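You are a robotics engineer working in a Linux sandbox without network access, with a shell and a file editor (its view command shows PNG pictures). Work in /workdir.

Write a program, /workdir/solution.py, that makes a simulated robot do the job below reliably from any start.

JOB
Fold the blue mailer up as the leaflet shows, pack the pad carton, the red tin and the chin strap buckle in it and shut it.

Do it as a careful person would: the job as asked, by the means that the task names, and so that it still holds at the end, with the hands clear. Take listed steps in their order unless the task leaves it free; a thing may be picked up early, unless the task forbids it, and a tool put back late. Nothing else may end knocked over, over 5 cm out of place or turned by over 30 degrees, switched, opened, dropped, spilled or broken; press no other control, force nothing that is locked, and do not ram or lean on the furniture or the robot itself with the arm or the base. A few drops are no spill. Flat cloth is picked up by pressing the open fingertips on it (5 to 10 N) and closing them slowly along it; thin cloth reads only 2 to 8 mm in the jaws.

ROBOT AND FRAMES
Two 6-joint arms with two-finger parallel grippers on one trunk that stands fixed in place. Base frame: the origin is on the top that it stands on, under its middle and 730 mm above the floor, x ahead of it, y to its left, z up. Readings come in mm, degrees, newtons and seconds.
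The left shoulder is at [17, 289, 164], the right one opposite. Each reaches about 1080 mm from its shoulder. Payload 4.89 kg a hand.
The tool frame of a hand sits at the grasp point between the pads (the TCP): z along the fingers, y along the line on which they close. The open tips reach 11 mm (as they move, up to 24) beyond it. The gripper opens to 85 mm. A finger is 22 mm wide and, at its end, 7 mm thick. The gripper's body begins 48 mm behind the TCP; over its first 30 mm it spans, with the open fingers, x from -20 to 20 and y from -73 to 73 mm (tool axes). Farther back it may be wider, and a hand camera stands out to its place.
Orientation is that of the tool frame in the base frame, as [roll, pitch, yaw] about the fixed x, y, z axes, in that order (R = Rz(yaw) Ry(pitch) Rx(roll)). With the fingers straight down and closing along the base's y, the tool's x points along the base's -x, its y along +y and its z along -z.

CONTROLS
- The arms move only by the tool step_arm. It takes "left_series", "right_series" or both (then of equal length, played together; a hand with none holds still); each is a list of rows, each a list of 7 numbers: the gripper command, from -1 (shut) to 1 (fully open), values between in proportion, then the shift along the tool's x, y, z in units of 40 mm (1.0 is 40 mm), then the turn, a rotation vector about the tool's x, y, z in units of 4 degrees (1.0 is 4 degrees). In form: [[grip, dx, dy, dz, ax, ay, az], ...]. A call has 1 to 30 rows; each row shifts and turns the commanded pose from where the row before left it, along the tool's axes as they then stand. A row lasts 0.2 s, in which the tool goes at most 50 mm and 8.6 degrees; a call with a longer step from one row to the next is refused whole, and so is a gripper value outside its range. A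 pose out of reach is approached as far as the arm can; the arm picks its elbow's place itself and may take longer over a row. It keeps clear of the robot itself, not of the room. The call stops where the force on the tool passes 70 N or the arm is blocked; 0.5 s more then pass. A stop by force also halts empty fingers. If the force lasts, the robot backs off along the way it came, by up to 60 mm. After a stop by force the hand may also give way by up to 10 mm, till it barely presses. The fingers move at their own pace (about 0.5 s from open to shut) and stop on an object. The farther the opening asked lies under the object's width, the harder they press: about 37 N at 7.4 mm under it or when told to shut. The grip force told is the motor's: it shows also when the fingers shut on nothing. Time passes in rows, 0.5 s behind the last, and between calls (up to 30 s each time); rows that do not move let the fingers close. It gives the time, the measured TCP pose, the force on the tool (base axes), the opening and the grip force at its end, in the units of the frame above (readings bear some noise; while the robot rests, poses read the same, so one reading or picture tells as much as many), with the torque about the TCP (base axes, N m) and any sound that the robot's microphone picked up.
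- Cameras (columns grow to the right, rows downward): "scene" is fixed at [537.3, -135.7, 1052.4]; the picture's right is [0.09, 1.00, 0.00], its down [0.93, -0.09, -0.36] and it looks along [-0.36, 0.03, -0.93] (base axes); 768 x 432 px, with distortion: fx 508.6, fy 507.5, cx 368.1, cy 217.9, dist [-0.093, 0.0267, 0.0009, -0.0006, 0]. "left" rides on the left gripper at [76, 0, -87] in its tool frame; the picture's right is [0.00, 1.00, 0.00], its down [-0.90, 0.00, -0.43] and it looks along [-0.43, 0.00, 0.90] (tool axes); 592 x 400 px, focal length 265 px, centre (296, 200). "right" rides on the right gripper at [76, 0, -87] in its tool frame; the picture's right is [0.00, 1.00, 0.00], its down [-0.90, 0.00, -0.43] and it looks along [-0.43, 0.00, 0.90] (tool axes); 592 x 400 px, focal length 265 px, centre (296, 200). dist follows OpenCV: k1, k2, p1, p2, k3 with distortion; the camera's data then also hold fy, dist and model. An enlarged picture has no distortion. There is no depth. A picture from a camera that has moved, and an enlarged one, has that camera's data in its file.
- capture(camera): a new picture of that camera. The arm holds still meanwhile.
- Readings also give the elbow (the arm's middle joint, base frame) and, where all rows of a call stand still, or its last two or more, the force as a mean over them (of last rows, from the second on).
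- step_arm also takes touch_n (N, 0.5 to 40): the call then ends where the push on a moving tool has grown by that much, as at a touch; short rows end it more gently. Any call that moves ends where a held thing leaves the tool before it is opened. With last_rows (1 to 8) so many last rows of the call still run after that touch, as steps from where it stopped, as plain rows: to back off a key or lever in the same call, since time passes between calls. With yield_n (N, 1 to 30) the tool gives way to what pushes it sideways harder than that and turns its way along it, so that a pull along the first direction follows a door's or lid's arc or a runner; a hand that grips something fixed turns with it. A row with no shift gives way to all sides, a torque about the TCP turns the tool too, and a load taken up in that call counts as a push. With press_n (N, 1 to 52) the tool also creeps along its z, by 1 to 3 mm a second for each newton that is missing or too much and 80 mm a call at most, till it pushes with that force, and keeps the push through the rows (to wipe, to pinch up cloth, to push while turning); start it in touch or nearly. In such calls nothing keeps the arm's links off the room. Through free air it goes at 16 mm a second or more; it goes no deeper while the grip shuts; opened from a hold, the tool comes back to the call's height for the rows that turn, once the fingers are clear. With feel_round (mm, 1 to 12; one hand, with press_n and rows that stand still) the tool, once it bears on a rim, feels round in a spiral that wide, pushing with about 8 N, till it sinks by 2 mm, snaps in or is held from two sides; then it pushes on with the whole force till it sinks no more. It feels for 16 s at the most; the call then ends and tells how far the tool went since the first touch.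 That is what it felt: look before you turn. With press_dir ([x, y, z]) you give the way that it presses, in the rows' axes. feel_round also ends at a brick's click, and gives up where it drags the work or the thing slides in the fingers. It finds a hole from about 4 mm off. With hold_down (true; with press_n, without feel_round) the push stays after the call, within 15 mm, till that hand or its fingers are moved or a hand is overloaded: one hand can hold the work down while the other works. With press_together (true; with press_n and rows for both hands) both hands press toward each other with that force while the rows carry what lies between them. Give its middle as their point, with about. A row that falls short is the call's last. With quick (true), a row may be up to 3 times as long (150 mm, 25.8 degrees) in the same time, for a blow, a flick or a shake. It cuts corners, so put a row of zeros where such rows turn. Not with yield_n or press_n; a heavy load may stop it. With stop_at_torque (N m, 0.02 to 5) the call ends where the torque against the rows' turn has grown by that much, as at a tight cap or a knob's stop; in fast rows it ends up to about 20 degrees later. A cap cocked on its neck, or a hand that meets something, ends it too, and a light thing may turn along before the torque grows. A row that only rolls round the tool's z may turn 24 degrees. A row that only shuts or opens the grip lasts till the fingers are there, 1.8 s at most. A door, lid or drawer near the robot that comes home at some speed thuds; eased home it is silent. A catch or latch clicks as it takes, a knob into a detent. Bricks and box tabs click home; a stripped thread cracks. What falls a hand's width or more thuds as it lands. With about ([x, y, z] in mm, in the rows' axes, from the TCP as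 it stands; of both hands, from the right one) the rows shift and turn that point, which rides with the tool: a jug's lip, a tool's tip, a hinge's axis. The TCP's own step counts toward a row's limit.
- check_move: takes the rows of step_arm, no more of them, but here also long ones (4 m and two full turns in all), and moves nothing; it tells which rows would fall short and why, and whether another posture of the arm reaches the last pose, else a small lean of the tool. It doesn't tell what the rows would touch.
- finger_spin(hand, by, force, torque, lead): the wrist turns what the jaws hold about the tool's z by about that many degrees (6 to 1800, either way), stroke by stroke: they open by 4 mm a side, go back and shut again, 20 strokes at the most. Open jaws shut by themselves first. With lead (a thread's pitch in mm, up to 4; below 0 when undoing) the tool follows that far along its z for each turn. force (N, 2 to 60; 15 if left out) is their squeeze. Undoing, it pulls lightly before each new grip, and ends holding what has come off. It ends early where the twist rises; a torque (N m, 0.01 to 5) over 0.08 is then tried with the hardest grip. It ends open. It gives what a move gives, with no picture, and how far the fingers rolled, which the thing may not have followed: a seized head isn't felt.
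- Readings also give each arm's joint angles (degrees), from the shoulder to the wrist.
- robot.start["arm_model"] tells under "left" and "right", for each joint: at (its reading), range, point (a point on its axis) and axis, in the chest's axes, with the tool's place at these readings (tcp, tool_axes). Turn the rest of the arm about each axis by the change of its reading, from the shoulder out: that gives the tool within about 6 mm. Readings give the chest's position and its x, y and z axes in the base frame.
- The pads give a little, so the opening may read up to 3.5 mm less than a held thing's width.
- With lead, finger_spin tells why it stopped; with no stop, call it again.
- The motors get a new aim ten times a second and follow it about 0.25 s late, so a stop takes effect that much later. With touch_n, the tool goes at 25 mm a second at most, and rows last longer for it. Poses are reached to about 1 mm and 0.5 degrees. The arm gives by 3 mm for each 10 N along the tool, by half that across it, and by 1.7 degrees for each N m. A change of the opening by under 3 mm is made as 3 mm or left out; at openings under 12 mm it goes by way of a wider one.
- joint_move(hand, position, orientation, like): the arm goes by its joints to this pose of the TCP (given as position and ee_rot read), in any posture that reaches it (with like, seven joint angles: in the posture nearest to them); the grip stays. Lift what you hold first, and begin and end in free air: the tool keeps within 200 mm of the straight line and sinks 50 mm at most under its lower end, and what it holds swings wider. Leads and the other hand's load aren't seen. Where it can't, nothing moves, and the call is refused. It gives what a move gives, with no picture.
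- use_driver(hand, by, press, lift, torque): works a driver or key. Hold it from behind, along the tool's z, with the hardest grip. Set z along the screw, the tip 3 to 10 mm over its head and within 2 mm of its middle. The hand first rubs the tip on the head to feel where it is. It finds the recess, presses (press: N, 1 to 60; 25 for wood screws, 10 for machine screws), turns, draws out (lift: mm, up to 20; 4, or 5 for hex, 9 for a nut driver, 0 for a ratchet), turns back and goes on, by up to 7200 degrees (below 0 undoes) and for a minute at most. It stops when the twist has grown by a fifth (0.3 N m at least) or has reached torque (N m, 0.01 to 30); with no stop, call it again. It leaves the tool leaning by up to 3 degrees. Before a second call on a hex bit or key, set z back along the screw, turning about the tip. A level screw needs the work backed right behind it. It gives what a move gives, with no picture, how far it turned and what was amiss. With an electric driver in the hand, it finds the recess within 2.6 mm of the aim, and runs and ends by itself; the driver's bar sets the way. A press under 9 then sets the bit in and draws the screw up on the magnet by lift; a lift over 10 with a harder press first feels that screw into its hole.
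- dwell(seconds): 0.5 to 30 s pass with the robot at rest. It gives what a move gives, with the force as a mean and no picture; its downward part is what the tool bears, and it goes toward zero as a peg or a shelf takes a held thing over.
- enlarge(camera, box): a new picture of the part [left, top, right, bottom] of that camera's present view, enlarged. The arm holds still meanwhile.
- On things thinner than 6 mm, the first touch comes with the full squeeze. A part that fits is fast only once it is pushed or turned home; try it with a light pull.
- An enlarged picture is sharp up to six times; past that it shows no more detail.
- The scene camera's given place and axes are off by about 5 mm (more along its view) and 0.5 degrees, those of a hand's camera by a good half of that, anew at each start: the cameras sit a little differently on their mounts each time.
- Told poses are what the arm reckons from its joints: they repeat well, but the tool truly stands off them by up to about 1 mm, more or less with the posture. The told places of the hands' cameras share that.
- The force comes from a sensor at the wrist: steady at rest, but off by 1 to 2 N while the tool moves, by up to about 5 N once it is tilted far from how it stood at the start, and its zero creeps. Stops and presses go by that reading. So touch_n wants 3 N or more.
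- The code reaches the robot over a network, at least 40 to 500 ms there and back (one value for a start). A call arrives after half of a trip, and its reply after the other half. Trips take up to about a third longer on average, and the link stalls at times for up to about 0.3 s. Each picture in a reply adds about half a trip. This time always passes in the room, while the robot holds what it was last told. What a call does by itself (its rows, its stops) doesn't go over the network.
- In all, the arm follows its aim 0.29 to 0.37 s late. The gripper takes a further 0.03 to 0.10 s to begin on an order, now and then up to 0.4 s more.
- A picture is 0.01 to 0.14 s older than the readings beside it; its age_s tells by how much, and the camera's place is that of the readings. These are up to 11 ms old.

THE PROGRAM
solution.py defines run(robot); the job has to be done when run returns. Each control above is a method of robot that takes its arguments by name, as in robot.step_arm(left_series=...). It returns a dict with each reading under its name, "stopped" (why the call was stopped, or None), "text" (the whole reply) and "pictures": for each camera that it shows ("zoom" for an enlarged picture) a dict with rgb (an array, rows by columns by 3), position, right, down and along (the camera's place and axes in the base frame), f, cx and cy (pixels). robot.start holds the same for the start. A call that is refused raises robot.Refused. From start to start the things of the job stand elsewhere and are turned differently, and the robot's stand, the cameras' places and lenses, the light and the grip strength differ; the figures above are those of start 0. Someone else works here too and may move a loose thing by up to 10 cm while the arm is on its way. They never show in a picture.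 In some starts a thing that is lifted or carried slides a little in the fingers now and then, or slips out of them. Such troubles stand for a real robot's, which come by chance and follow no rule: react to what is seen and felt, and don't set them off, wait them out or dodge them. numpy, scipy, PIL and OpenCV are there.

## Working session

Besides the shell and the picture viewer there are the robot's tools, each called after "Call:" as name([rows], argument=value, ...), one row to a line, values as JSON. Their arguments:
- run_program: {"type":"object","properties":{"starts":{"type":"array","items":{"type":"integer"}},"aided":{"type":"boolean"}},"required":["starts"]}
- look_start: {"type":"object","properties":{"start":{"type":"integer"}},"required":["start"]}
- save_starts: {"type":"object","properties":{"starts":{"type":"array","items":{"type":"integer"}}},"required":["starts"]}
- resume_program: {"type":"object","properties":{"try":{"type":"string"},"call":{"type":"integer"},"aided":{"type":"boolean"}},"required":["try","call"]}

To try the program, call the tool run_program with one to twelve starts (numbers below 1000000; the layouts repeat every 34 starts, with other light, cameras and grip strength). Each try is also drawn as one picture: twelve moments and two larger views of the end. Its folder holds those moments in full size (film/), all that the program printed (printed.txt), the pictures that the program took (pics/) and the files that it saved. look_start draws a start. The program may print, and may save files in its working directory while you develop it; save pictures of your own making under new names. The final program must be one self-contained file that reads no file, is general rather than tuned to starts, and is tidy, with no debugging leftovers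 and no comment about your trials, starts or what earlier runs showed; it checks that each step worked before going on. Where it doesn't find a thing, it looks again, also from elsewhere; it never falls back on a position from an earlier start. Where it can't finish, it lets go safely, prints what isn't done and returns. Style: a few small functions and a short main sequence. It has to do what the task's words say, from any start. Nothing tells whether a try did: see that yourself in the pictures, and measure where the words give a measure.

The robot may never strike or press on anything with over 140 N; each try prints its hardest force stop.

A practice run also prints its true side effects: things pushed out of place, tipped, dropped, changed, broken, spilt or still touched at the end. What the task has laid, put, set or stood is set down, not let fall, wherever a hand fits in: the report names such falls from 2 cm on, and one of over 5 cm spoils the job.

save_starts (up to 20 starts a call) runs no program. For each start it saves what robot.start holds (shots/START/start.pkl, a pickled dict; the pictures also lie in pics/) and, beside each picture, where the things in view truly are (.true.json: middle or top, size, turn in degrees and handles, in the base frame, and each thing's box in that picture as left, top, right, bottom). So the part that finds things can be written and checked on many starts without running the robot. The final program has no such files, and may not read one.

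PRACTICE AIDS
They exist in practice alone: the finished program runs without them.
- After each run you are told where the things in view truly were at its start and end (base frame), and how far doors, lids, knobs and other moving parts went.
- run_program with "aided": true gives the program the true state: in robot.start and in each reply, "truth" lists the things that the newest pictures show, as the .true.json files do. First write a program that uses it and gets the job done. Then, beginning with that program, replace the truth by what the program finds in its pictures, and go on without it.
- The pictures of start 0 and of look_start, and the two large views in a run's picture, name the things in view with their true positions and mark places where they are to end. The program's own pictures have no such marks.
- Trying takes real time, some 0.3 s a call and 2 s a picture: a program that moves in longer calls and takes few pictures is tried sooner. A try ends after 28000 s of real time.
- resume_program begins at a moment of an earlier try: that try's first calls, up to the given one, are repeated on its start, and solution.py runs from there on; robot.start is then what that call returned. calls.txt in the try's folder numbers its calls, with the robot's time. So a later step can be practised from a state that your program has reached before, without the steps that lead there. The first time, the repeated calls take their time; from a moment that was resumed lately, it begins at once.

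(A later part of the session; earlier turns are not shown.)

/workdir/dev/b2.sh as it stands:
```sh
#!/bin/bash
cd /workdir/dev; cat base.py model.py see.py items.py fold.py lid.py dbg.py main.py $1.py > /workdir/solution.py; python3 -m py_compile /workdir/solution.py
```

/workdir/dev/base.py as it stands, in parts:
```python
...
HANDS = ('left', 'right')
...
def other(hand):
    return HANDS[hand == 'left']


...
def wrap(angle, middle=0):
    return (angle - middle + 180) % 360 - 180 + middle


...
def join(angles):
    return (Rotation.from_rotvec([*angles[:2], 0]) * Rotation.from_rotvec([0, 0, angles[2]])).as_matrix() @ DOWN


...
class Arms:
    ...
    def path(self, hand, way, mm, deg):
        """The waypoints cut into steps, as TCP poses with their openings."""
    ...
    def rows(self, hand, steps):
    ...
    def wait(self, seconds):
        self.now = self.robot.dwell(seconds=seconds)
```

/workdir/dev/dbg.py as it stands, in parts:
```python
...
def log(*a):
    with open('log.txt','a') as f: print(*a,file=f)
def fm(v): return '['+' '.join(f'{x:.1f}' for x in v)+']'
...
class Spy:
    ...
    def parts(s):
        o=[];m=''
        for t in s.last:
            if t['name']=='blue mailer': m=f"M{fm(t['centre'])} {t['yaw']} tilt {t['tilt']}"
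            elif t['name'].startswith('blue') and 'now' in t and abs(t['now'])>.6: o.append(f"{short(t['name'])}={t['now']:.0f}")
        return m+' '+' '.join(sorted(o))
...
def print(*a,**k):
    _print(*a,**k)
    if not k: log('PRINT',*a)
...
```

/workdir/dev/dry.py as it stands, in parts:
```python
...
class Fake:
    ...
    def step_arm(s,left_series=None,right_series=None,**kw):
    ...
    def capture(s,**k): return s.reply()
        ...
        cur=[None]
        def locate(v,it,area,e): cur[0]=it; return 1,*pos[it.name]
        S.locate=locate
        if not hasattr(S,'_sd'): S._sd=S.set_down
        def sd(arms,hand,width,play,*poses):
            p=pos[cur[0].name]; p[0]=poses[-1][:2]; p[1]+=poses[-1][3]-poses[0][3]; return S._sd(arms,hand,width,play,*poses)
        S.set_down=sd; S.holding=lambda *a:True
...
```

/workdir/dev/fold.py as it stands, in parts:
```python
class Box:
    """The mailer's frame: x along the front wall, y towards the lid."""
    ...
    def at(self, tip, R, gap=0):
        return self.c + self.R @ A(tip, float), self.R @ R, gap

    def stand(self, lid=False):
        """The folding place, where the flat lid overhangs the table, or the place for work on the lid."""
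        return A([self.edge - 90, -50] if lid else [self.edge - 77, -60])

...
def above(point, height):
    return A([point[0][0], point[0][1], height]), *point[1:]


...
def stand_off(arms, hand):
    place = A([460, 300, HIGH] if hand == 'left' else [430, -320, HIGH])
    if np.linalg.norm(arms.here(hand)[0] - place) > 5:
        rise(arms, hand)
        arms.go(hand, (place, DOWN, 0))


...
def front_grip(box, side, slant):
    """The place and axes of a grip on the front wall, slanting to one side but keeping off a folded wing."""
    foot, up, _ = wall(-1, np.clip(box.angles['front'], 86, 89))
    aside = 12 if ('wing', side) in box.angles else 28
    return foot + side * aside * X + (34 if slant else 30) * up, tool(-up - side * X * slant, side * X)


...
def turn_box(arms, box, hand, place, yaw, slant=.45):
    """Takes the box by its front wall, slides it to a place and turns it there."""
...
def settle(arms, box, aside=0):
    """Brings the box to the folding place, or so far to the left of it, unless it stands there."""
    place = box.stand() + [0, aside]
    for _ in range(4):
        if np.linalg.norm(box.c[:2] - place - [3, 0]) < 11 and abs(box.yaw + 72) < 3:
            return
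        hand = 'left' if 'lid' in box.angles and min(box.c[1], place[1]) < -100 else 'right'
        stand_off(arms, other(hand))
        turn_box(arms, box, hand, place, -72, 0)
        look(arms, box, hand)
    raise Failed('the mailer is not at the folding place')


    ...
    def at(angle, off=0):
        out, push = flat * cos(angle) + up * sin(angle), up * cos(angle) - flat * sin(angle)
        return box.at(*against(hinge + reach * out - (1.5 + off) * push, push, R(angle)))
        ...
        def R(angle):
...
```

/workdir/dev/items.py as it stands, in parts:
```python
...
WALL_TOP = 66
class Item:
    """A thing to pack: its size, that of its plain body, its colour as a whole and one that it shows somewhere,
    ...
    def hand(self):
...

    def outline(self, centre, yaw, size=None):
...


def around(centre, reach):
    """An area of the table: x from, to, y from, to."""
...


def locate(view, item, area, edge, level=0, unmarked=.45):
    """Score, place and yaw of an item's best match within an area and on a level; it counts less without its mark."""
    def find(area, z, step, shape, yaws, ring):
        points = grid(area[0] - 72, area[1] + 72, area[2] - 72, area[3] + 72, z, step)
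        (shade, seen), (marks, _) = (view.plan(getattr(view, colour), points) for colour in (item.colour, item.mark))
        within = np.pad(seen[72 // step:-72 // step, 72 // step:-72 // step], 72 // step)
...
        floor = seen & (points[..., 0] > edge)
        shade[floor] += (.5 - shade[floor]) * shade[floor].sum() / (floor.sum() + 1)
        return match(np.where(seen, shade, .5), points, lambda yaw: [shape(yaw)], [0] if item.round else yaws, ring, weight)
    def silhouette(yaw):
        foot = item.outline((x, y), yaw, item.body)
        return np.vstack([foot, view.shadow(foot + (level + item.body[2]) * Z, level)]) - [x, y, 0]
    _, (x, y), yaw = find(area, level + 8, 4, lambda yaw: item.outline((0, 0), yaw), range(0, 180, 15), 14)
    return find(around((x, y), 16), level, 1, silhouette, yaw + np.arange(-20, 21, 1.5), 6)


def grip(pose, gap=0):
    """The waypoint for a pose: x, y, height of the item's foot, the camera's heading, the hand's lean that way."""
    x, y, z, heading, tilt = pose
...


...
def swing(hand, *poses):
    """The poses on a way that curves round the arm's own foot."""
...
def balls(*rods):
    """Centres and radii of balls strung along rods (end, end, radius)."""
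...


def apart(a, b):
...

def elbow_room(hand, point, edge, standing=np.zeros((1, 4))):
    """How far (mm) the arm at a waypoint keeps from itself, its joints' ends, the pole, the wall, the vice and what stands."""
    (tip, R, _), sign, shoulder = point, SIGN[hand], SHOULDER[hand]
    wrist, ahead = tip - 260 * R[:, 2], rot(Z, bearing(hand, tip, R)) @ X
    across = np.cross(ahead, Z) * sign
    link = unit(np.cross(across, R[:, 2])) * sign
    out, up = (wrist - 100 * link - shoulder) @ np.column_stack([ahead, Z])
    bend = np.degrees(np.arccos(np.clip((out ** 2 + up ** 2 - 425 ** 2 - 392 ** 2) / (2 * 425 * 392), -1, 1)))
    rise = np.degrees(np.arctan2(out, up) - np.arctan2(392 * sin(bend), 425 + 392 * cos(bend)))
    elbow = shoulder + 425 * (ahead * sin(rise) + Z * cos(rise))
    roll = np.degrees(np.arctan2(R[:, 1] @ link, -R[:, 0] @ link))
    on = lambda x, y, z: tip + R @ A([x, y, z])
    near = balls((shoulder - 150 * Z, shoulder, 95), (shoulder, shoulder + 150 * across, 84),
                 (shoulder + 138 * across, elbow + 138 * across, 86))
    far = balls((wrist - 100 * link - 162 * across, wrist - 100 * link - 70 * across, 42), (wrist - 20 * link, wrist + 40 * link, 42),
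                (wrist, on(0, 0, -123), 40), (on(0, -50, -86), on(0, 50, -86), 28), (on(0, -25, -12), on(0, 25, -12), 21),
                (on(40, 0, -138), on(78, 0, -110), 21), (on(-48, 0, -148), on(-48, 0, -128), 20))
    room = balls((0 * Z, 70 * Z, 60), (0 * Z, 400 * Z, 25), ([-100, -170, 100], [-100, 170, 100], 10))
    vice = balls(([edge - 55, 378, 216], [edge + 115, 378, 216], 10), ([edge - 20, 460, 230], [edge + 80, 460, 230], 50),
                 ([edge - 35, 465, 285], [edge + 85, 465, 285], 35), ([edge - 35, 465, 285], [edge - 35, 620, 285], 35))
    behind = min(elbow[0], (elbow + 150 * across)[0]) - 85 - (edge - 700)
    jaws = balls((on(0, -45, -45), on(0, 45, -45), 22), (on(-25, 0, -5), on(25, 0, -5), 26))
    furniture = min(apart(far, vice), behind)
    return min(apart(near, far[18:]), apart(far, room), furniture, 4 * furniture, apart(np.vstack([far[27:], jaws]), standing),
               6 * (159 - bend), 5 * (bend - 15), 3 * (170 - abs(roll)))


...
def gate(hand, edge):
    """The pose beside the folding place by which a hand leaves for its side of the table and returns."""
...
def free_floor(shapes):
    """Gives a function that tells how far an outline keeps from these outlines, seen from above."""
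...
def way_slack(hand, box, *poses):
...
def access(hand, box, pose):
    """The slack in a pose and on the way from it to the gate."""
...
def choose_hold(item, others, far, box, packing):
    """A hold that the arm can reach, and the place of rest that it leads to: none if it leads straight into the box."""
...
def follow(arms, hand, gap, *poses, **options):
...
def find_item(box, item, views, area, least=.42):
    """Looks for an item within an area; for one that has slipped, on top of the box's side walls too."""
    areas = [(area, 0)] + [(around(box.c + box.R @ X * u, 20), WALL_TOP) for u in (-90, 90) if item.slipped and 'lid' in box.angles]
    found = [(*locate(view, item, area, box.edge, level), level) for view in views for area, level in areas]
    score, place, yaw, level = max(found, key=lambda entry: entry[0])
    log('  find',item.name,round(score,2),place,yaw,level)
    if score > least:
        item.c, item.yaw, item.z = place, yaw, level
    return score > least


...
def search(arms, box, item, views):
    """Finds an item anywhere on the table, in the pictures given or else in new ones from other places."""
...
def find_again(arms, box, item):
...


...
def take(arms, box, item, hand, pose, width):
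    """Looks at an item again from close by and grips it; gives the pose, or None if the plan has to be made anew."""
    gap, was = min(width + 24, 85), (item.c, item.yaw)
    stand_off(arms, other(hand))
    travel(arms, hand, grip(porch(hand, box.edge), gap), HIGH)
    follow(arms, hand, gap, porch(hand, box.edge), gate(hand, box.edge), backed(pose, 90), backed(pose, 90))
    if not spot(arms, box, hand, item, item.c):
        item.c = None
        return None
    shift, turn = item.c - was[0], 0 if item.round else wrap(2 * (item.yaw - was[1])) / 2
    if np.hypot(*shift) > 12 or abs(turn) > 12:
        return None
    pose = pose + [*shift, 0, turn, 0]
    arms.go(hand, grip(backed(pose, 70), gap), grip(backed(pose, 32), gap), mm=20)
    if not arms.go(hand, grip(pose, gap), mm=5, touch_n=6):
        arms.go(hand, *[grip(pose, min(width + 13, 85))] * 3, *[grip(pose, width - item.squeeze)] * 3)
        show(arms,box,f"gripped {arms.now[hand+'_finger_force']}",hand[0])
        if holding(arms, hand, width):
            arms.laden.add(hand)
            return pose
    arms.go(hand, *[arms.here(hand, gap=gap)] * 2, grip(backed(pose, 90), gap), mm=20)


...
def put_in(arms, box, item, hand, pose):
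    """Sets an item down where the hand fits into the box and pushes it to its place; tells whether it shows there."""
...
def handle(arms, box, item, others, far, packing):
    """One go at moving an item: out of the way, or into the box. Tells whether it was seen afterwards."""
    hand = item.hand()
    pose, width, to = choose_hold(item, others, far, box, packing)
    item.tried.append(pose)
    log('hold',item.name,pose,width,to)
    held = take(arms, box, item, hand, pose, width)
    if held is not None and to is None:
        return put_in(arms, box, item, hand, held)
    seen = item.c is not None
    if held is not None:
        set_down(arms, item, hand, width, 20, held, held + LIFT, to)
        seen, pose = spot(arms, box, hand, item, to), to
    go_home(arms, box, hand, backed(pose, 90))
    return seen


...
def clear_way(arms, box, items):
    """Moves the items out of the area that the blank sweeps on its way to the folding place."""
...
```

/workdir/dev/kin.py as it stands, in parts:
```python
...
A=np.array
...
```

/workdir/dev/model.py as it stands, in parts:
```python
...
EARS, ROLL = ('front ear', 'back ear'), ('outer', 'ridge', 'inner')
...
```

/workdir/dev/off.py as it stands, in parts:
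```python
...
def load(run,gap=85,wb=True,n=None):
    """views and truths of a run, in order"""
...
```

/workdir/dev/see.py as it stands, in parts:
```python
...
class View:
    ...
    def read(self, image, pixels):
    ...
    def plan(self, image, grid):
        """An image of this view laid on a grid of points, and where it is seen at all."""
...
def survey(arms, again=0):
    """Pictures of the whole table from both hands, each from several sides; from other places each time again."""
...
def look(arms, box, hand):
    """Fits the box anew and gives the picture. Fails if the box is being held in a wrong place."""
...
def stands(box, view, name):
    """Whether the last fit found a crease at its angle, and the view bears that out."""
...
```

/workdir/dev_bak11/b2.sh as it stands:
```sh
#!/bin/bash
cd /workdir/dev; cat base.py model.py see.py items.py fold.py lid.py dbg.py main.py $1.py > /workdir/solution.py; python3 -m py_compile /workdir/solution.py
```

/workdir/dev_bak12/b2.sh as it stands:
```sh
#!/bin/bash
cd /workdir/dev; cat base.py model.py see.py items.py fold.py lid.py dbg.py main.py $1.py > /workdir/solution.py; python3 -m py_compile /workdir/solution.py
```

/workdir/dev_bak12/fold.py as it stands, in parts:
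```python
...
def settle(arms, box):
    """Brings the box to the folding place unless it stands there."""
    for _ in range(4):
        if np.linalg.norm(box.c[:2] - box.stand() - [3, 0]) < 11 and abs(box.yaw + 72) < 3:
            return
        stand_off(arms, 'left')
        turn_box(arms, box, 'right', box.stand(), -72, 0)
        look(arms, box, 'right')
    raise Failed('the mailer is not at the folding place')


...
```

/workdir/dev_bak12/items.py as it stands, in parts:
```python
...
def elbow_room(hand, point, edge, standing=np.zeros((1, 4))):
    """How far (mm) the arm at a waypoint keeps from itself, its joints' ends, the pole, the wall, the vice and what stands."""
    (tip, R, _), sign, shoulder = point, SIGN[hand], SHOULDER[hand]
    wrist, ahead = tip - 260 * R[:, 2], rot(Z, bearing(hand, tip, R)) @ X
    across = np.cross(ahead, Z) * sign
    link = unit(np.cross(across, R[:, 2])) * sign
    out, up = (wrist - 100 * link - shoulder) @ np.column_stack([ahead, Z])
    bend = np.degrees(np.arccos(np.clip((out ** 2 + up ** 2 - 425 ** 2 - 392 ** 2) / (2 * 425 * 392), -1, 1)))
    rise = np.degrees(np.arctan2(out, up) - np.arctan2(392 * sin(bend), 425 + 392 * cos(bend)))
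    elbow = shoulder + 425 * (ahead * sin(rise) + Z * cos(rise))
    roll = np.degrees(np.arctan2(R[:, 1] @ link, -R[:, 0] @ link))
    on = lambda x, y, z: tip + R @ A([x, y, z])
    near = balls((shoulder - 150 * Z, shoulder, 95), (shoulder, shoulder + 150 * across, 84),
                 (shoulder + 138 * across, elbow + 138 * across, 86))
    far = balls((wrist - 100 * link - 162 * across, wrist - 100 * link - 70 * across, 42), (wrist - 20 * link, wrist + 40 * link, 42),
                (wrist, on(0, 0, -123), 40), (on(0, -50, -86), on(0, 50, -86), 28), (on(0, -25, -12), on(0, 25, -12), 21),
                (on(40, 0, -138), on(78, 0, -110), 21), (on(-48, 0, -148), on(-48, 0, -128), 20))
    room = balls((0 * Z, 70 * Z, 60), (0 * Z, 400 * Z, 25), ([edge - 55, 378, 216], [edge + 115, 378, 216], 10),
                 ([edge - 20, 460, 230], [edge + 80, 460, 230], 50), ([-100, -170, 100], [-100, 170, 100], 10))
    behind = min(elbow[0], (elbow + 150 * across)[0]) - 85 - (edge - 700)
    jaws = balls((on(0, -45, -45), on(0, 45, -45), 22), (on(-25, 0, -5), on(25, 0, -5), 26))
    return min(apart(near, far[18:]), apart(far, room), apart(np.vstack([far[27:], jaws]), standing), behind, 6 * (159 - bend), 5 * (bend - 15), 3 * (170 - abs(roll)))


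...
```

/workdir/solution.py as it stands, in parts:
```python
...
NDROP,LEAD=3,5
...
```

```bash
cd /workdir/dev && python3 - <<'E'
def sub(p,*pairs):
    s=open(p).read()
    for a,b in pairs:
        assert s.count(a)==1,(p,a); s=s.replace(a,b)
    open(p,'w').write(s)
sub('items.py',
('''def locate(view, item, area, edge, level=0, unmarked=.45):
    """Score, place and yaw of an item's best match within an area and on a level; it counts less without its mark."""''',
'''def locate(box, item, view, area, level):
    """Score, place and yaw of an item's best match within an area and on a level.
    A match without the mark counts less, except by the box, where an item that slips may tumble over."""'''),
('''        weight = np.clip(cv2.blur(marks * seen, (60 // step,) * 2) / .008, unmarked, 1) * within
        floor = seen & (points[..., 0] > edge)
''','''        tumbled = item.slipped * (np.linalg.norm(points[..., :2] - box.stand(), axis=2) < 200)
        weight = np.clip(cv2.blur(marks * seen, (60 // step,) * 2) / .008 + tumbled, .45, 1) * within
        floor = seen & (points[..., 0] > box.edge)
'''),
('''    """Looks for an item within an area; for one that has slipped, on top of the box's side walls too."""
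    areas = [(area, 0)] + [(around(box.c + box.R @ X * u, 20), WALL_TOP) for u in (-90, 90) if item.slipped and 'lid' in box.angles]
    found = [(*locate(view, item, area, box.edge, level), level) for view in views for area, level in areas]
    score, place, yaw, level = max(found, key=lambda entry: entry[0])
    log('  find',item.name,round(score,2),place,yaw,level)
    if score > least:
        item.c, item.yaw, item.z = place, yaw, level
''','''    score, place, yaw = max((locate(box, item, view, area, item.z) for view in views), key=lambda found: found[0])
    log('  find',item.name,round(score,2),place,yaw,item.z)
    if score > least:
        item.c, item.yaw = place, yaw
'''),
('''    search(arms, box, item, [look(arms, box, hand) for hand in HANDS] + survey(arms, 1))
''','''    """Finds an item on top of a side wall, if the views from both hands agree on that, or else on the table."""
    views, item.z = [look(arms, box, hand) for hand in HANDS], 0
    for side in (-1, 1):
        scores, places, yaws = zip(*(locate(box, item, view, around(box.c + box.R @ X * side * 90, 20), WALL_TOP) for view in views))
        log('  wall',A(scores)*100,*places)
        if min(scores) > .4 and np.linalg.norm(places[0] - places[1]) < 8:
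            item.c, item.z, item.yaw = places[0], WALL_TOP, yaws[0]
            return
    search(arms, box, item, views + survey(arms, 1))
'''),
('''    if held is not None and to is None:
        return put_in(arms, box, item, hand, held)
    seen = item.c is not None
''','''    if held is not None and to is None:
        return put_in(arms, box, item, hand, held)
    seen = item.c is not None and not item.z
'''),
('''            arms.laden.add(hand)
            return pose
''','''            arms.laden.add(hand)
            item.z = 0
            return pose
'''))
sub('dry.py',("def locate(v,it,area,e): cur[0]=it;","def locate(b,it,v,area,e): cur[0]=it;"),
("def sd(arms,hand,width,play,*poses):","def sd(arms,item,hand,width,play,*poses):"),("S._sd(arms,hand,width,play,*poses)","S._sd(arms,item,hand,width,play,*poses)"))
E
cat > ../tmp/holds.py <<'E'
import sys; sys.path[:0]=['/workdir/dev']
from off import *
import kin
IT={'carton':Item('pad carton', 80, 48, (80, 48, 17), 'white', 'orange',(22, 0, 49)),'tin':Item('red tin', 44, 44, (44, 44, 17), 'red', 'red',(-25, 25, -52)),'buckle':Item('chin strap buckle', 67, 37, (62, 30, 13), 'black', 'orange',(-11, -8, -11))}
for edge in (350,400):
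    box=Box(); box.edge=edge; box.angles={'front':90,'back':90,'lid':-1,**parts(EARS+ROLL,1,90),**parts(EARS+ROLL,-1,90)}
    for aside in (0,70,-70):
        box.place(box.stand()+[0,aside],-72)
        print(edge,aside,'front grip',[round(elbow_room(h,box.at(*front_grip(box,box.side(h),0)),edge)) for h in HANDS],[round(elbow_room(h,above(box.at(*front_grip(box,box.side(h),0)),250),edge)) for h in HANDS])
    for name,u,v,yaw,z in [('carton',121,0,90,0),('carton',135,-20,90,0),('carton',152,0,99,0),('carton',175,-15,60,0),('carton',90,-10,90,66),('carton',-90,-10,90,66),('carton',-121,-10,90,0),('carton',-150,-10,80,0),('tin',-119,-10,0,0),('tin',-150,-20,0,0),('tin',-178,-10,0,0),('tin',-185,-10,0,0),('tin',-90,-10,0,66),('buckle',-116,-15,90,0),('buckle',-122,30,90,0),('buckle',-140,-40,20,0),('buckle',-90,-10,90,66)]:
        box.place(box.stand(),-72); it=IT[name]; it.c=(box.c+box.R@[u,v,0])[:2]; it.yaw=yaw-72; it.z=z
        box.place(box.stand()+[0,70*np.sign(u)*(z==0 and abs(u)<180)],-72)
        try:
            pose,w,to=choose_hold(it,[],free_floor([Item('box',330,260).outline(box.c,box.yaw)]),box,True); h=it.hand()
            inside=lambda u,v,z:A([*(box.c+box.R@[u,v,0])[:2],z,box.yaw-90,15]); acc=access(h,box,pose); box.standing=np.zeros((1,4))
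            print('  ',name,u,v,z,pose,w,to,'access',round(acc),'way',round(way_slack(h,box,gate(h,edge),inside(box.side(h)*135,-15,100),inside(it.slot[0],0,95),inside(*it.slot[:2],3))))
        except Failed as e: print('  ',name,u,v,z,e)
E
python3 ../tmp/holds.py | sed 's/\. /  /g; s/  */ /g'
```

```text
350 0 front grip [93, 95] [122, 105]
350 70 front grip [80, 103] [109, 133]
350 -70 front grip [122, 46] [144, 51]
 carton 121 0 0 [ 310.39 -175.08 0 198 15 ] 48 None access 20 way 29
 carton 135 -20 0 [ 295.7 -194.57 0 288 15 ] 80 [ 275 -240 0 318 15.] access 29 way 29
 carton 152 0 0 [ 319.97 -204.56 0 207 15 ] 48 None access 4 way 29
 carton 175 -15 0 [ 312.81 -231.07 0 -12 15 ] 48 None access 22 way 29
 carton 90 -10 66 [ 291.3 -148.69 66 198 15 ] 48 None access 19 way 29
 carton -90 -10 66 [235.68 22.5 66 198 15 ] 48 None access 18 way 69
 carton -121 -10 0 [226.1 51.99 0 198 15 ] 48 None access 21 way 64
 carton -150 -10 0 [217.14 79.57 0 188 15 ] 48 None access 52 way 64
 tin -119 -10 0 [226.72 50.09 0 68 15 ] 44 None access 12 way 64
 tin -150 -20 0 [207.63 76.48 0 -72 15 ] 44 None access 11 way 64
 tin -178 -10 0 [208.48 106.2 0 -72 15 ] 44 None access 22 way 64
 tin -185 -10 0 [206.32 112.86 0 68 15 ] 44 None access 12 way 69
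 tin -90 -10 66 [235.68 22.5 66 148 15 ] 44 None access 14 way 69
 buckle -116 -15 0 [222.89 45.69 0 198 15 ] 37 None access 17 way 64
 buckle -122 30 0 [263.83 65.3 0 18 25 ] 37 [195 140 0 18 25.] access 8 way 64
 buckle -140 -40 0 [191.7 60.79 0 128 15 ] 37 None access 46 way 64
 buckle -90 -10 66 [235.68 22.5 66 198 15 ] 37 None access 18 way 69
400 0 front grip [138, 117] [162, 81]
400 70 front grip [128, 150] [126, 124]
400 -70 front grip [168, 70] [191, 35]
 carton 121 0 0 [ 360.39 -175.08 0 198 15 ] 48 None access 20 way 41
 carton 135 -20 0 [ 345.7 -194.57 0 198 15 ] 48 None access 30 way 41
 carton 152 0 0 [ 369.97 -204.56 0 207 15 ] 48 None access 39 way 41
 carton 175 -15 0 [ 362.81 -231.07 0 -12 15 ] 48 None access 20 way 41
 carton 90 -10 66 [ 341.3 -148.69 66 198 15 ] 48 None access 19 way 41
 carton -90 -10 66 [285.68 22.5 66 198 15 ] 48 None access 18 way 112
 carton -121 -10 0 [276.1 51.99 0 198 15 ] 48 None access 21 way 112
 carton -150 -10 0 [267.14 79.57 0 188 15 ] 48 None access 52 way 112
 tin -119 -10 0 [276.72 50.09 0 68 15 ] 44 None access 12 way 112
 tin -150 -20 0 [257.63 76.48 0 -72 15 ] 44 None access 11 way 112
 tin -178 -10 0 [258.48 106.2 0 -72 15 ] 44 None access 22 way 112
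 tin -185 -10 0 [256.32 112.86 0 68 15 ] 44 None access 12 way 112
 tin -90 -10 66 [285.68 22.5 66 148 15 ] 44 None access 14 way 112
 buckle -116 -15 0 [272.89 45.69 0 198 15 ] 37 None access 17 way 112
 buckle -122 30 0 [313.83 65.3 0 18 25 ] 37 [245 140 0 18 25.] access 8 way 112
 buckle -140 -40 0 [241.7 60.79 0 128 15 ] 37 None access 62 way 112
 buckle -90 -10 66 [285.68 22.5 66 198 15 ] 37 None access 18 way 112
```

```bash
cd /workdir/dev && python3 - <<'E'
def sub(p,*pairs):
    s=open(p).read()
    for a,b in pairs:
        assert s.count(a)==1,(p,a); s=s.replace(a,b)
    open(p,'w').write(s)
sub('fold.py',('''        hand = 'left' if 'lid' in box.angles and min(box.c[1], place[1]) < -100 else 'right'
        stand_off(arms, other(hand))
        turn_box(arms, box, hand, place, -72, 0)
        look(arms, box, hand)
''','''        stand_off(arms, 'left')
        turn_box(arms, box, 'right', place, -72, 0)
        look(arms, box, 'right')
'''))
E
cat > ../tmp/plan.py <<'E'
"""holds chosen on all layouts: python3 plan.py DEVDIR"""
import sys,glob,json
D=sys.argv[1]; exec(''.join(open(f'/workdir/{D}/{f}.py').read() for f in('base','model','see','items','fold','lid')))
log=lambda *a:0
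np.set_printoptions(suppress=True,precision=0,linewidth=200)
E400={2,4,8,10,13,14,16,19,23,25,27,28,32,33}
for n in range(34):
    T={t['name']:t for f in glob.glob(f'/workdir/shots/{n}/pics/*.true.json') for t in json.load(open(f))['things']}
    box=Box(); box.edge=400 if n in E400 else 350; box.place(T['blue mailer']['centre'],wrap(T['blue mailer']['yaw'],90))
    items=[Item('pad carton', 80, 48),Item('red tin', 44, 44),Item('chin strap buckle', 67, 37)]; items=[i for i in items if i.name in T]
    for i in items: i.c,i.yaw=A(T[i.name]['centre'][:2]),T[i.name]['yaw']
    def move_item(arms,box,item,others,far,packing):
        pose,w,to=choose_hold(item,others,far,box,packing); print(n,item.name[-6:],'P' if packing else 'C',pose[3:],w,None if to is None else to[[0,1,3]],round(access(item.hand(),box,pose)))
        if to is not None: item.c,item.yaw=to[:2],item.yaw+to[3]-pose[3]
        return to is None
    try:
        clear_way(None,box,items); box.place(box.stand(),-72); box.angles={'front':90,'back':90,'lid':-1,**parts(EARS+ROLL,1,90),**parts(EARS+ROLL,-1,90)}
        for k,i in enumerate(items):
            for _ in range(4):
                if move_item(None,box,i,items[k+1:],free_floor([Item('box', 330, 260).outline(box.c, box.yaw)]),True): break
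    except Failed as e: print(n,'FAILED',e)
E
cd ..; time (python3 tmp/plan.py dev > tmp/p_new.txt 2>&1 & python3 tmp/plan.py dev_bak12 > tmp/p_old.txt 2>&1; wait); wc -l tmp/p_*.txt; diff tmp/p_old.txt tmp/p_new.txt | grep '^[<>]'; awk '$NF<5' tmp/p_new.txt
```

```text
  180 tmp/p_new.txt
  181 tmp/p_old.txt
  361 total
< 1 buckle P [320.  25.] 37 [175. 140. 260.] -4
< 1 buckle P [260.  15.] 37 None 34
> 1 FAILED the chin strap buckle is out of reach
< 8 buckle P [-164.  -35.] 37 [ 245.  140. -134.] 27
> 8 buckle P [-164.  -35.] 37 [ 245.  140. -134.] 25
< 9 ed tin C [63. 15.] 44 [295. 280.  33.] 11
> 9 ed tin C [83. 15.] 44 [275. 280.  23.] 26
< 9 ed tin P [33. 15.] 44 None 9
> 9 ed tin P [23. 15.] 44 None 8
< 10 buckle P [-175.  -35.] 37 [ 245.  140. -145.] 35
< 10 buckle P [-145.   15.] 37 None 37
> 10 buckle P [-175.  -35.] 37 [ 185.  140. -175.] 12
> 10 buckle P [-175.   15.] 37 None 23
< 16 ed tin C [15. 15.] 44 [245. 260.  15.] 31
> 16 ed tin C [15. 15.] 44 [245. 260.  15.] 25
< 24 ed tin P [-66.  15.] 44 None 8
> 24 ed tin P [234.  15.] 44 None 11
real	1m1.286s
user	1m58.700s
sys	0m0.095s
```

```bash
cd /workdir/dev && python3 - <<'E'
def sub(p,*pairs):
    s=open(p).read()
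    for a,b in pairs:
        assert s.count(a)==1,(p,a); s=s.replace(a,b)
    open(p,'w').write(s)
sub('items.py',('''    room = balls((0 * Z, 70 * Z, 60), (0 * Z, 400 * Z, 25), ([-100, -170, 100], [-100, 170, 100], 10))
    vice = balls(([edge - 55, 378, 216], [edge + 115, 378, 216], 10), ([edge - 20, 460, 230], [edge + 80, 460, 230], 50),
''','''    room = balls((0 * Z, 70 * Z, 60), (0 * Z, 400 * Z, 25), ([-100, -170, 100], [-100, 170, 100], 10),
                 ([edge - 55, 378, 216], [edge + 115, 378, 216], 10), ([edge - 20, 460, 230], [edge + 80, 460, 230], 50),
'''),
('''    furniture = min(apart(far, vice), behind)
    return min(apart(near, far[18:]), apart(far, room), furniture, 4 * furniture, apart(np.vstack([far[27:], jaws]), standing),
''','''    return min(apart(near, far[18:]), apart(far, room), apart(np.vstack([far[27:], jaws]), standing), behind,
'''))
E
cat > ../tmp/reach.py <<'E'
"""best access over the left part of the table"""
import sys,glob,json
D=sys.argv[1]; exec(''.join(open(f'/workdir/{D}/{f}.py').read() for f in('base','model','see','items','fold','lid')))
box=Box(); box.edge=350; box.place(box.stand(),-72); box.angles={'front':90,'back':90,'lid':-1,**parts(EARS+ROLL,1,90),**parts(EARS+ROLL,-1,90)}
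for x in (330,290,250,210):
    row=[]
    for y in (220,260,300,340,380,420):
        c=''
        for yaw in (0,50,100,140):
            it=Item('b',67,37); it.c,it.yaw=A([x,y]),yaw
            try: pose,w,to=choose_hold(it,[],free_floor([Item('box', 330, 260).outline(box.c, box.yaw)]),box,True); c+=f'{min(round(access("left",box,pose)),9):3d}'
            except Failed: c+='  X'
        row.append(c)
    print(x,' |'.join(row),flush=True)
E
cd ..; python3 tmp/plan.py dev > tmp/p_new.txt 2>&1 & (python3 tmp/reach.py dev_bak12; echo; python3 tmp/reach.py dev); wait;  diff tmp/p_old.txt tmp/p_new.txt | grep '^[<>] 1 '; grep FAIL tmp/p_new.txt; for n in 0 1 2 3 5 9 10 11 13 31; do python3 - <<E
import json,glob
T={t['name']:t for f in glob.glob('/workdir/shots/$n/pics/*.true.json') for t in json.load(open(f))['things']}
print($n,[T[k]['centre'][:2] for k in('vice screw bar','vice jaw','red tin','chin strap buckle') if k in T])
E
done
```

```text
330   8  1  9  1 |  5  9  0  9 |  6  7  6  9 |  7 -3  3 -3 |  1  X-12  X | -3  X  X  X
290   7  8  0  9 |  9  9  9  9 |  9  9  9  1 |  9  9  9  9 |  8  X  7  X |  9  X  5  X
250   7  9  9  9 |  9  6  9  6 |  9  7  9  7 |  9  9  9  9 |  9 -2  9 -2 | -9  X  9  X
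210   9  9  9  9 |  9  9  9  9 |  9  9  9  9 |  9  9  9  9 |  7  9  9  9 |  X  X  9  X

330   8  1  9  1 |  5  9  0  9 |  6  7  6  9 |  2 -3  3 -3 |  0  X  X  X | -3  X  X  X
290   7  9  0  9 |  9  9  9  9 |  9  9  9  1 |  9 -4  9 -4 |  8  X  7  X |  9  X  3  X
Still running in the background as job /tmp/bash_jobs.1000/2e8eb62a555e (pid 19623).
```

```bash
cd /workdir; tail -n +6 /tmp/bash_jobs.1000/2e8eb62a555e/stdout
```

```text
330   8  1  9  1 |  5  9  0  9 |  6  7  6  9 |  2 -3  3 -3 |  0  X  X  X | -3  X  X  X
290   7  9  0  9 |  9  9  9  9 |  9  9  9  1 |  9 -4  9 -4 |  8  X  7  X |  9  X  3  X
250   7  9  6  9 |  9  6  9  6 |  9  7  9  7 |  9  9  9  9 |  9 -2  9 -2 | -9  X  9  X
210   9  9  9  9 |  9  9  9  9 |  9  9  9  9 |  9  9  9  9 |  7  9  9  9 |  X  X  9  X
< 1 buckle P [320.  25.] 37 [175. 140. 260.] -4
< 1 buckle P [260.  15.] 37 None 34
> 1 FAILED the chin strap buckle is out of reach
1 FAILED the chin strap buckle is out of reach
0 [[380.0, 428.0], [380.0, 502.0], [255.0, 253.0], [161.0, 295.0]]
1 [[380.0, 528.0], [380.0, 602.0], [192.0, 347.0], [277.0, 378.0]]
2 [[430.0, 478.0], [430.0, 553.0], [214.0, 319.0], [90.0, 266.0]]
3 [[380.0, 528.0], [380.0, 602.0], [170.0, 230.0], [241.0, 331.0]]
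5 [[64.0, 159.0]]
9 [[286.0, 184.0], [66.0, 164.0]]
10 [[430.0, 428.0], [186.0, 249.0]]
11 [[380.0, 428.0], [380.0, 503.0], [260.0, 231.0], [26.0, 236.0]]
13 [[430.0, 478.0], [219.0, 290.0], [104.0, 225.0]]
31 [[316.0, 119.0], [149.0, 129.0]]
```

```bash
cd /workdir/dev && python3 - <<'E'
def sub(p,*pairs):
    s=open(p).read()
    for a,b in pairs:
        assert s.count(a)==1,(p,a); s=s.replace(a,b)
    open(p,'w').write(s)
sub('items.py',('''    room = balls((0 * Z, 70 * Z, 60), (0 * Z, 400 * Z, 25), ([-100, -170, 100], [-100, 170, 100], 10),
                 ([edge - 55, 378, 216], [edge + 115, 378, 216], 10), ([edge - 20, 460, 230], [edge + 80, 460, 230], 50),
                 ([edge - 35, 465, 285], [edge + 85, 465, 285], 35), ([edge - 35, 465, 285], [edge - 35, 620, 285], 35))
''','''    room = balls((0 * Z, 70 * Z, 60), (0 * Z, 400 * Z, 25), ([-100, -170, 100], [-100, 170, 100], 10))
    vice = apart(far, VICE + [edge, 0, 0, 0])
'''),
('''    return min(apart(near, far[18:]), apart(far, room), apart(np.vstack([far[27:], jaws]), standing), behind,
               6 * (159 - bend), 5 * (bend - 15), 3 * (170 - abs(roll)))
''','''    return min(apart(near, far[18:]), apart(far, room), max(vice, vice / 4), apart(np.vstack([far[27:], jaws]), standing),
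               behind, 6 * (159 - bend), 5 * (bend - 15), 3 * (170 - abs(roll)))
'''),
('''def elbow_room(hand, point, edge, standing=np.zeros((1, 4))):
    """How far (mm) the arm at a waypoint keeps from itself, its joints' ends, the pole, the wall, the vice and what stands."""
''','''VICE = balls(([-55, 378, 216], [115, 378, 216], 10), ([-20, 460, 230], [80, 460, 230], 50),
             ([-35, 465, 285], [85, 465, 285], 35), ([-35, 465, 285], [-35, 620, 285], 35))


def elbow_room(hand, point, edge, standing=np.zeros((1, 4))):
    """How far (mm) the arm at a waypoint keeps from itself, its joints' ends, the pole, the wall, the vice and what stands.
    The vice is taken as near as it can be, so a lack of room there counts less."""
'''))
E
cd ..; (python3 tmp/plan.py dev > tmp/p_new.txt 2>&1 ; diff tmp/p_old.txt tmp/p_new.txt | grep '^[<>]'; awk '$NF<5' tmp/p_new.txt) & 
cd /workdir; cat > dev/e30.py <<'E'

import os
RNG=np.random.default_rng(int.from_bytes(os.urandom(4),'little'))
_carry=carry; DROPS={}; BOX=[]; NDROP,LEAD=2,-2
def where(arms,box,name):
    arms.robot.capture(camera='scene'); t=arms.robot.T[name]
    d=(A(t['centre'])-box.c)@box.R
    return f"{name} at {fm(d)} yaw {wrap(t['yaw']-box.yaw):.0f} tilt {t['tilt']}"
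def carry(arms,item,hand,width,*poses):
    if len(poses)!=5 or DROPS.get(item.name,0)>=NDROP: return _carry(arms,item,hand,width,*poses)
    box=BOX[0]; DROPS[item.name]=DROPS.get(item.name,0)+1
    gap=arms.gap[hand]; side=box.side(hand); u0=side*(90+RNG.uniform(-1,1)*(width/2+12)+LEAD)
    follow(arms,hand,gap,*poses[:3],mm=30)
    steps=arms.path(hand,[grip(p,gap) for p in swing(hand,*poses[2:])],RNG.uniform(18,30),7.5)
    k=next(i for i,(p,R,g) in enumerate(steps) if side*((p+R[:,2]*22-box.c)@box.R)[0]<side*u0 or i==len(steps)-1)
    steps=[(p,R,g if i<k else width+6) for i,(p,R,g) in enumerate(steps)]
    arms.now=arms.robot.step_arm(**{hand+'_series':arms.rows(hand,steps)}); arms.wait(1)
    log(f'DROP #{arms.robot.n} u0 {u0:.0f}',where(arms,box,item.name))
    return _carry(arms,item,hand,width,poses[-1])
_pack=pack
def pack(arms, box, item, others):
    BOX[:]=[box]
    try: _pack(arms,box,item,others)
    except Failed as e:
        log('GAVE UP',e,where(arms,box,item.name)); raise
    log('PACKED',where(arms,box,item.name))
E
dev/b2.sh e30; wait
```

```text
< 1 buckle P [320.  25.] 37 [175. 140. 260.] -4
< 1 buckle P [260.  15.] 37 None 34
> 1 buckle P [320.  15.] 37 [175. 140. 290.] -4
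> 1 buckle P [290.  15.] 37 None 14
< 8 buckle P [-164.  -35.] 37 [ 245.  140. -134.] 27
> 8 buckle P [-164.  -35.] 37 [ 245.  140. -134.] 25
< 9 ed tin C [63. 15.] 44 [295. 280.  33.] 11
> 9 ed tin C [83. 15.] 44 [275. 280.  23.] 26
< 9 ed tin P [33. 15.] 44 None 9
> 9 ed tin P [23. 15.] 44 None 8
< 10 buckle P [-175.  -35.] 37 [ 245.  140. -145.] 35
< 10 buckle P [-145.   15.] 37 None 37
> 10 buckle P [-175.  -35.] 37 [ 185.  140. -175.] 12
> 10 buckle P [-175.   15.] 37 None 23
< 16 ed tin C [15. 15.] 44 [245. 260.  15.] 31
> 16 ed tin C [15. 15.] 44 [245. 260.  15.] 25
< 24 ed tin P [-66.  15.] 44 None 8
> 24 ed tin P [234.  15.] 44 None 11
1 buckle P [320.  15.] 37 [175. 140. 290.] -4
```

```bash
cd /workdir && ls && ls dev && wc -l dev/*.py solution.py && cat dev/e30.py
```

```text
__pycache__
dev
dev_bak1
dev_bak10
dev_bak11
dev_bak12
dev_bak2
dev_bak3
dev_bak4
dev_bak5
dev_bak6
dev_bak7
dev_bak8
dev_bak9
log.txt
pics
runs
shots
solution.py
start0
tmp
b.sh
b2.sh
base.py
caps.py
dbg.py
dry.py
dryw.py
dsum.sh
e10.py
e11.py
e12.py
e13.py
e14.py
e15.py
e16.py
e17.py
e18.py
e19.py
e20.py
e21.py
e22.py
e23.py
e24.py
e25.py
e26.py
e27.py
e28.py
e29.py
e30.py
e5.py
e6.py
e7.py
e8.py
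e9.py
ends.py
final.py
fold.py
items.py
kin.py
lid.py
main.py
marg.py
marg2.py
marg3.py
marg4.py
model.py
off.py
old
p.sh
q.sh
r.sh
see.py
sweep.py
tile.py
   184 dev/base.py
     6 dev/caps.py
    76 dev/dbg.py
    87 dev/dry.py
    87 dev/dryw.py
    39 dev/e10.py
     5 dev/e11.py
    19 dev/e12.py
    14 dev/e13.py
    13 dev/e14.py
    10 dev/e15.py
    14 dev/e16.py
    14 dev/e17.py
    18 dev/e18.py
    12 dev/e19.py
    17 dev/e20.py
    18 dev/e21.py
    24 dev/e22.py
     7 dev/e23.py
     6 dev/e24.py
    15 dev/e25.py
    15 dev/e26.py
    14 dev/e27.py
     9 dev/e28.py
     7 dev/e29.py
    26 dev/e30.py
    17 dev/e5.py
    20 dev/e6.py
     6 dev/e7.py
    26 dev/e8.py
    17 dev/e9.py
    10 dev/ends.py
    20 dev/final.py
   357 dev/fold.py
   386 dev/items.py
    38 dev/kin.py
    84 dev/lid.py
    57 dev/main.py
    32 dev/marg.py
    27 dev/marg2.py
    18 dev/marg3.py
    17 dev/marg4.py
    72 dev/model.py
    37 dev/off.py
   280 dev/see.py
    16 dev/sweep.py
    14 dev/tile.py
  1522 solution.py
  3829 total

import os
RNG=np.random.default_rng(int.from_bytes(os.urandom(4),'little'))
_carry=carry; DROPS={}; BOX=[]; NDROP,LEAD=2,-2
def where(arms,box,name):
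    arms.robot.capture(camera='scene'); t=arms.robot.T[name]
    d=(A(t['centre'])-box.c)@box.R
    return f"{name} at {fm(d)} yaw {wrap(t['yaw']-box.yaw):.0f} tilt {t['tilt']}"
def carry(arms,item,hand,width,*poses):
    if len(poses)!=5 or DROPS.get(item.name,0)>=NDROP: return _carry(arms,item,hand,width,*poses)
    box=BOX[0]; DROPS[item.name]=DROPS.get(item.name,0)+1
    gap=arms.gap[hand]; side=box.side(hand); u0=side*(90+RNG.uniform(-1,1)*(width/2+12)+LEAD)
    follow(arms,hand,gap,*poses[:3],mm=30)
    steps=arms.path(hand,[grip(p,gap) for p in swing(hand,*poses[2:])],RNG.uniform(18,30),7.5)
    k=next(i for i,(p,R,g) in enumerate(steps) if side*((p+R[:,2]*22-box.c)@box.R)[0]<side*u0 or i==len(steps)-1)
    steps=[(p,R,g if i<k else width+6) for i,(p,R,g) in enumerate(steps)]
    arms.now=arms.robot.step_arm(**{hand+'_series':arms.rows(hand,steps)}); arms.wait(1)
    log(f'DROP #{arms.robot.n} u0 {u0:.0f}',where(arms,box,item.name))
    return _carry(arms,item,hand,width,poses[-1])
_pack=pack
def pack(arms, box, item, others):
    BOX[:]=[box]
    try: _pack(arms,box,item,others)
    except Failed as e:
        log('GAVE UP',e,where(arms,box,item.name)); raise
    log('PACKED',where(arms,box,item.name))
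```

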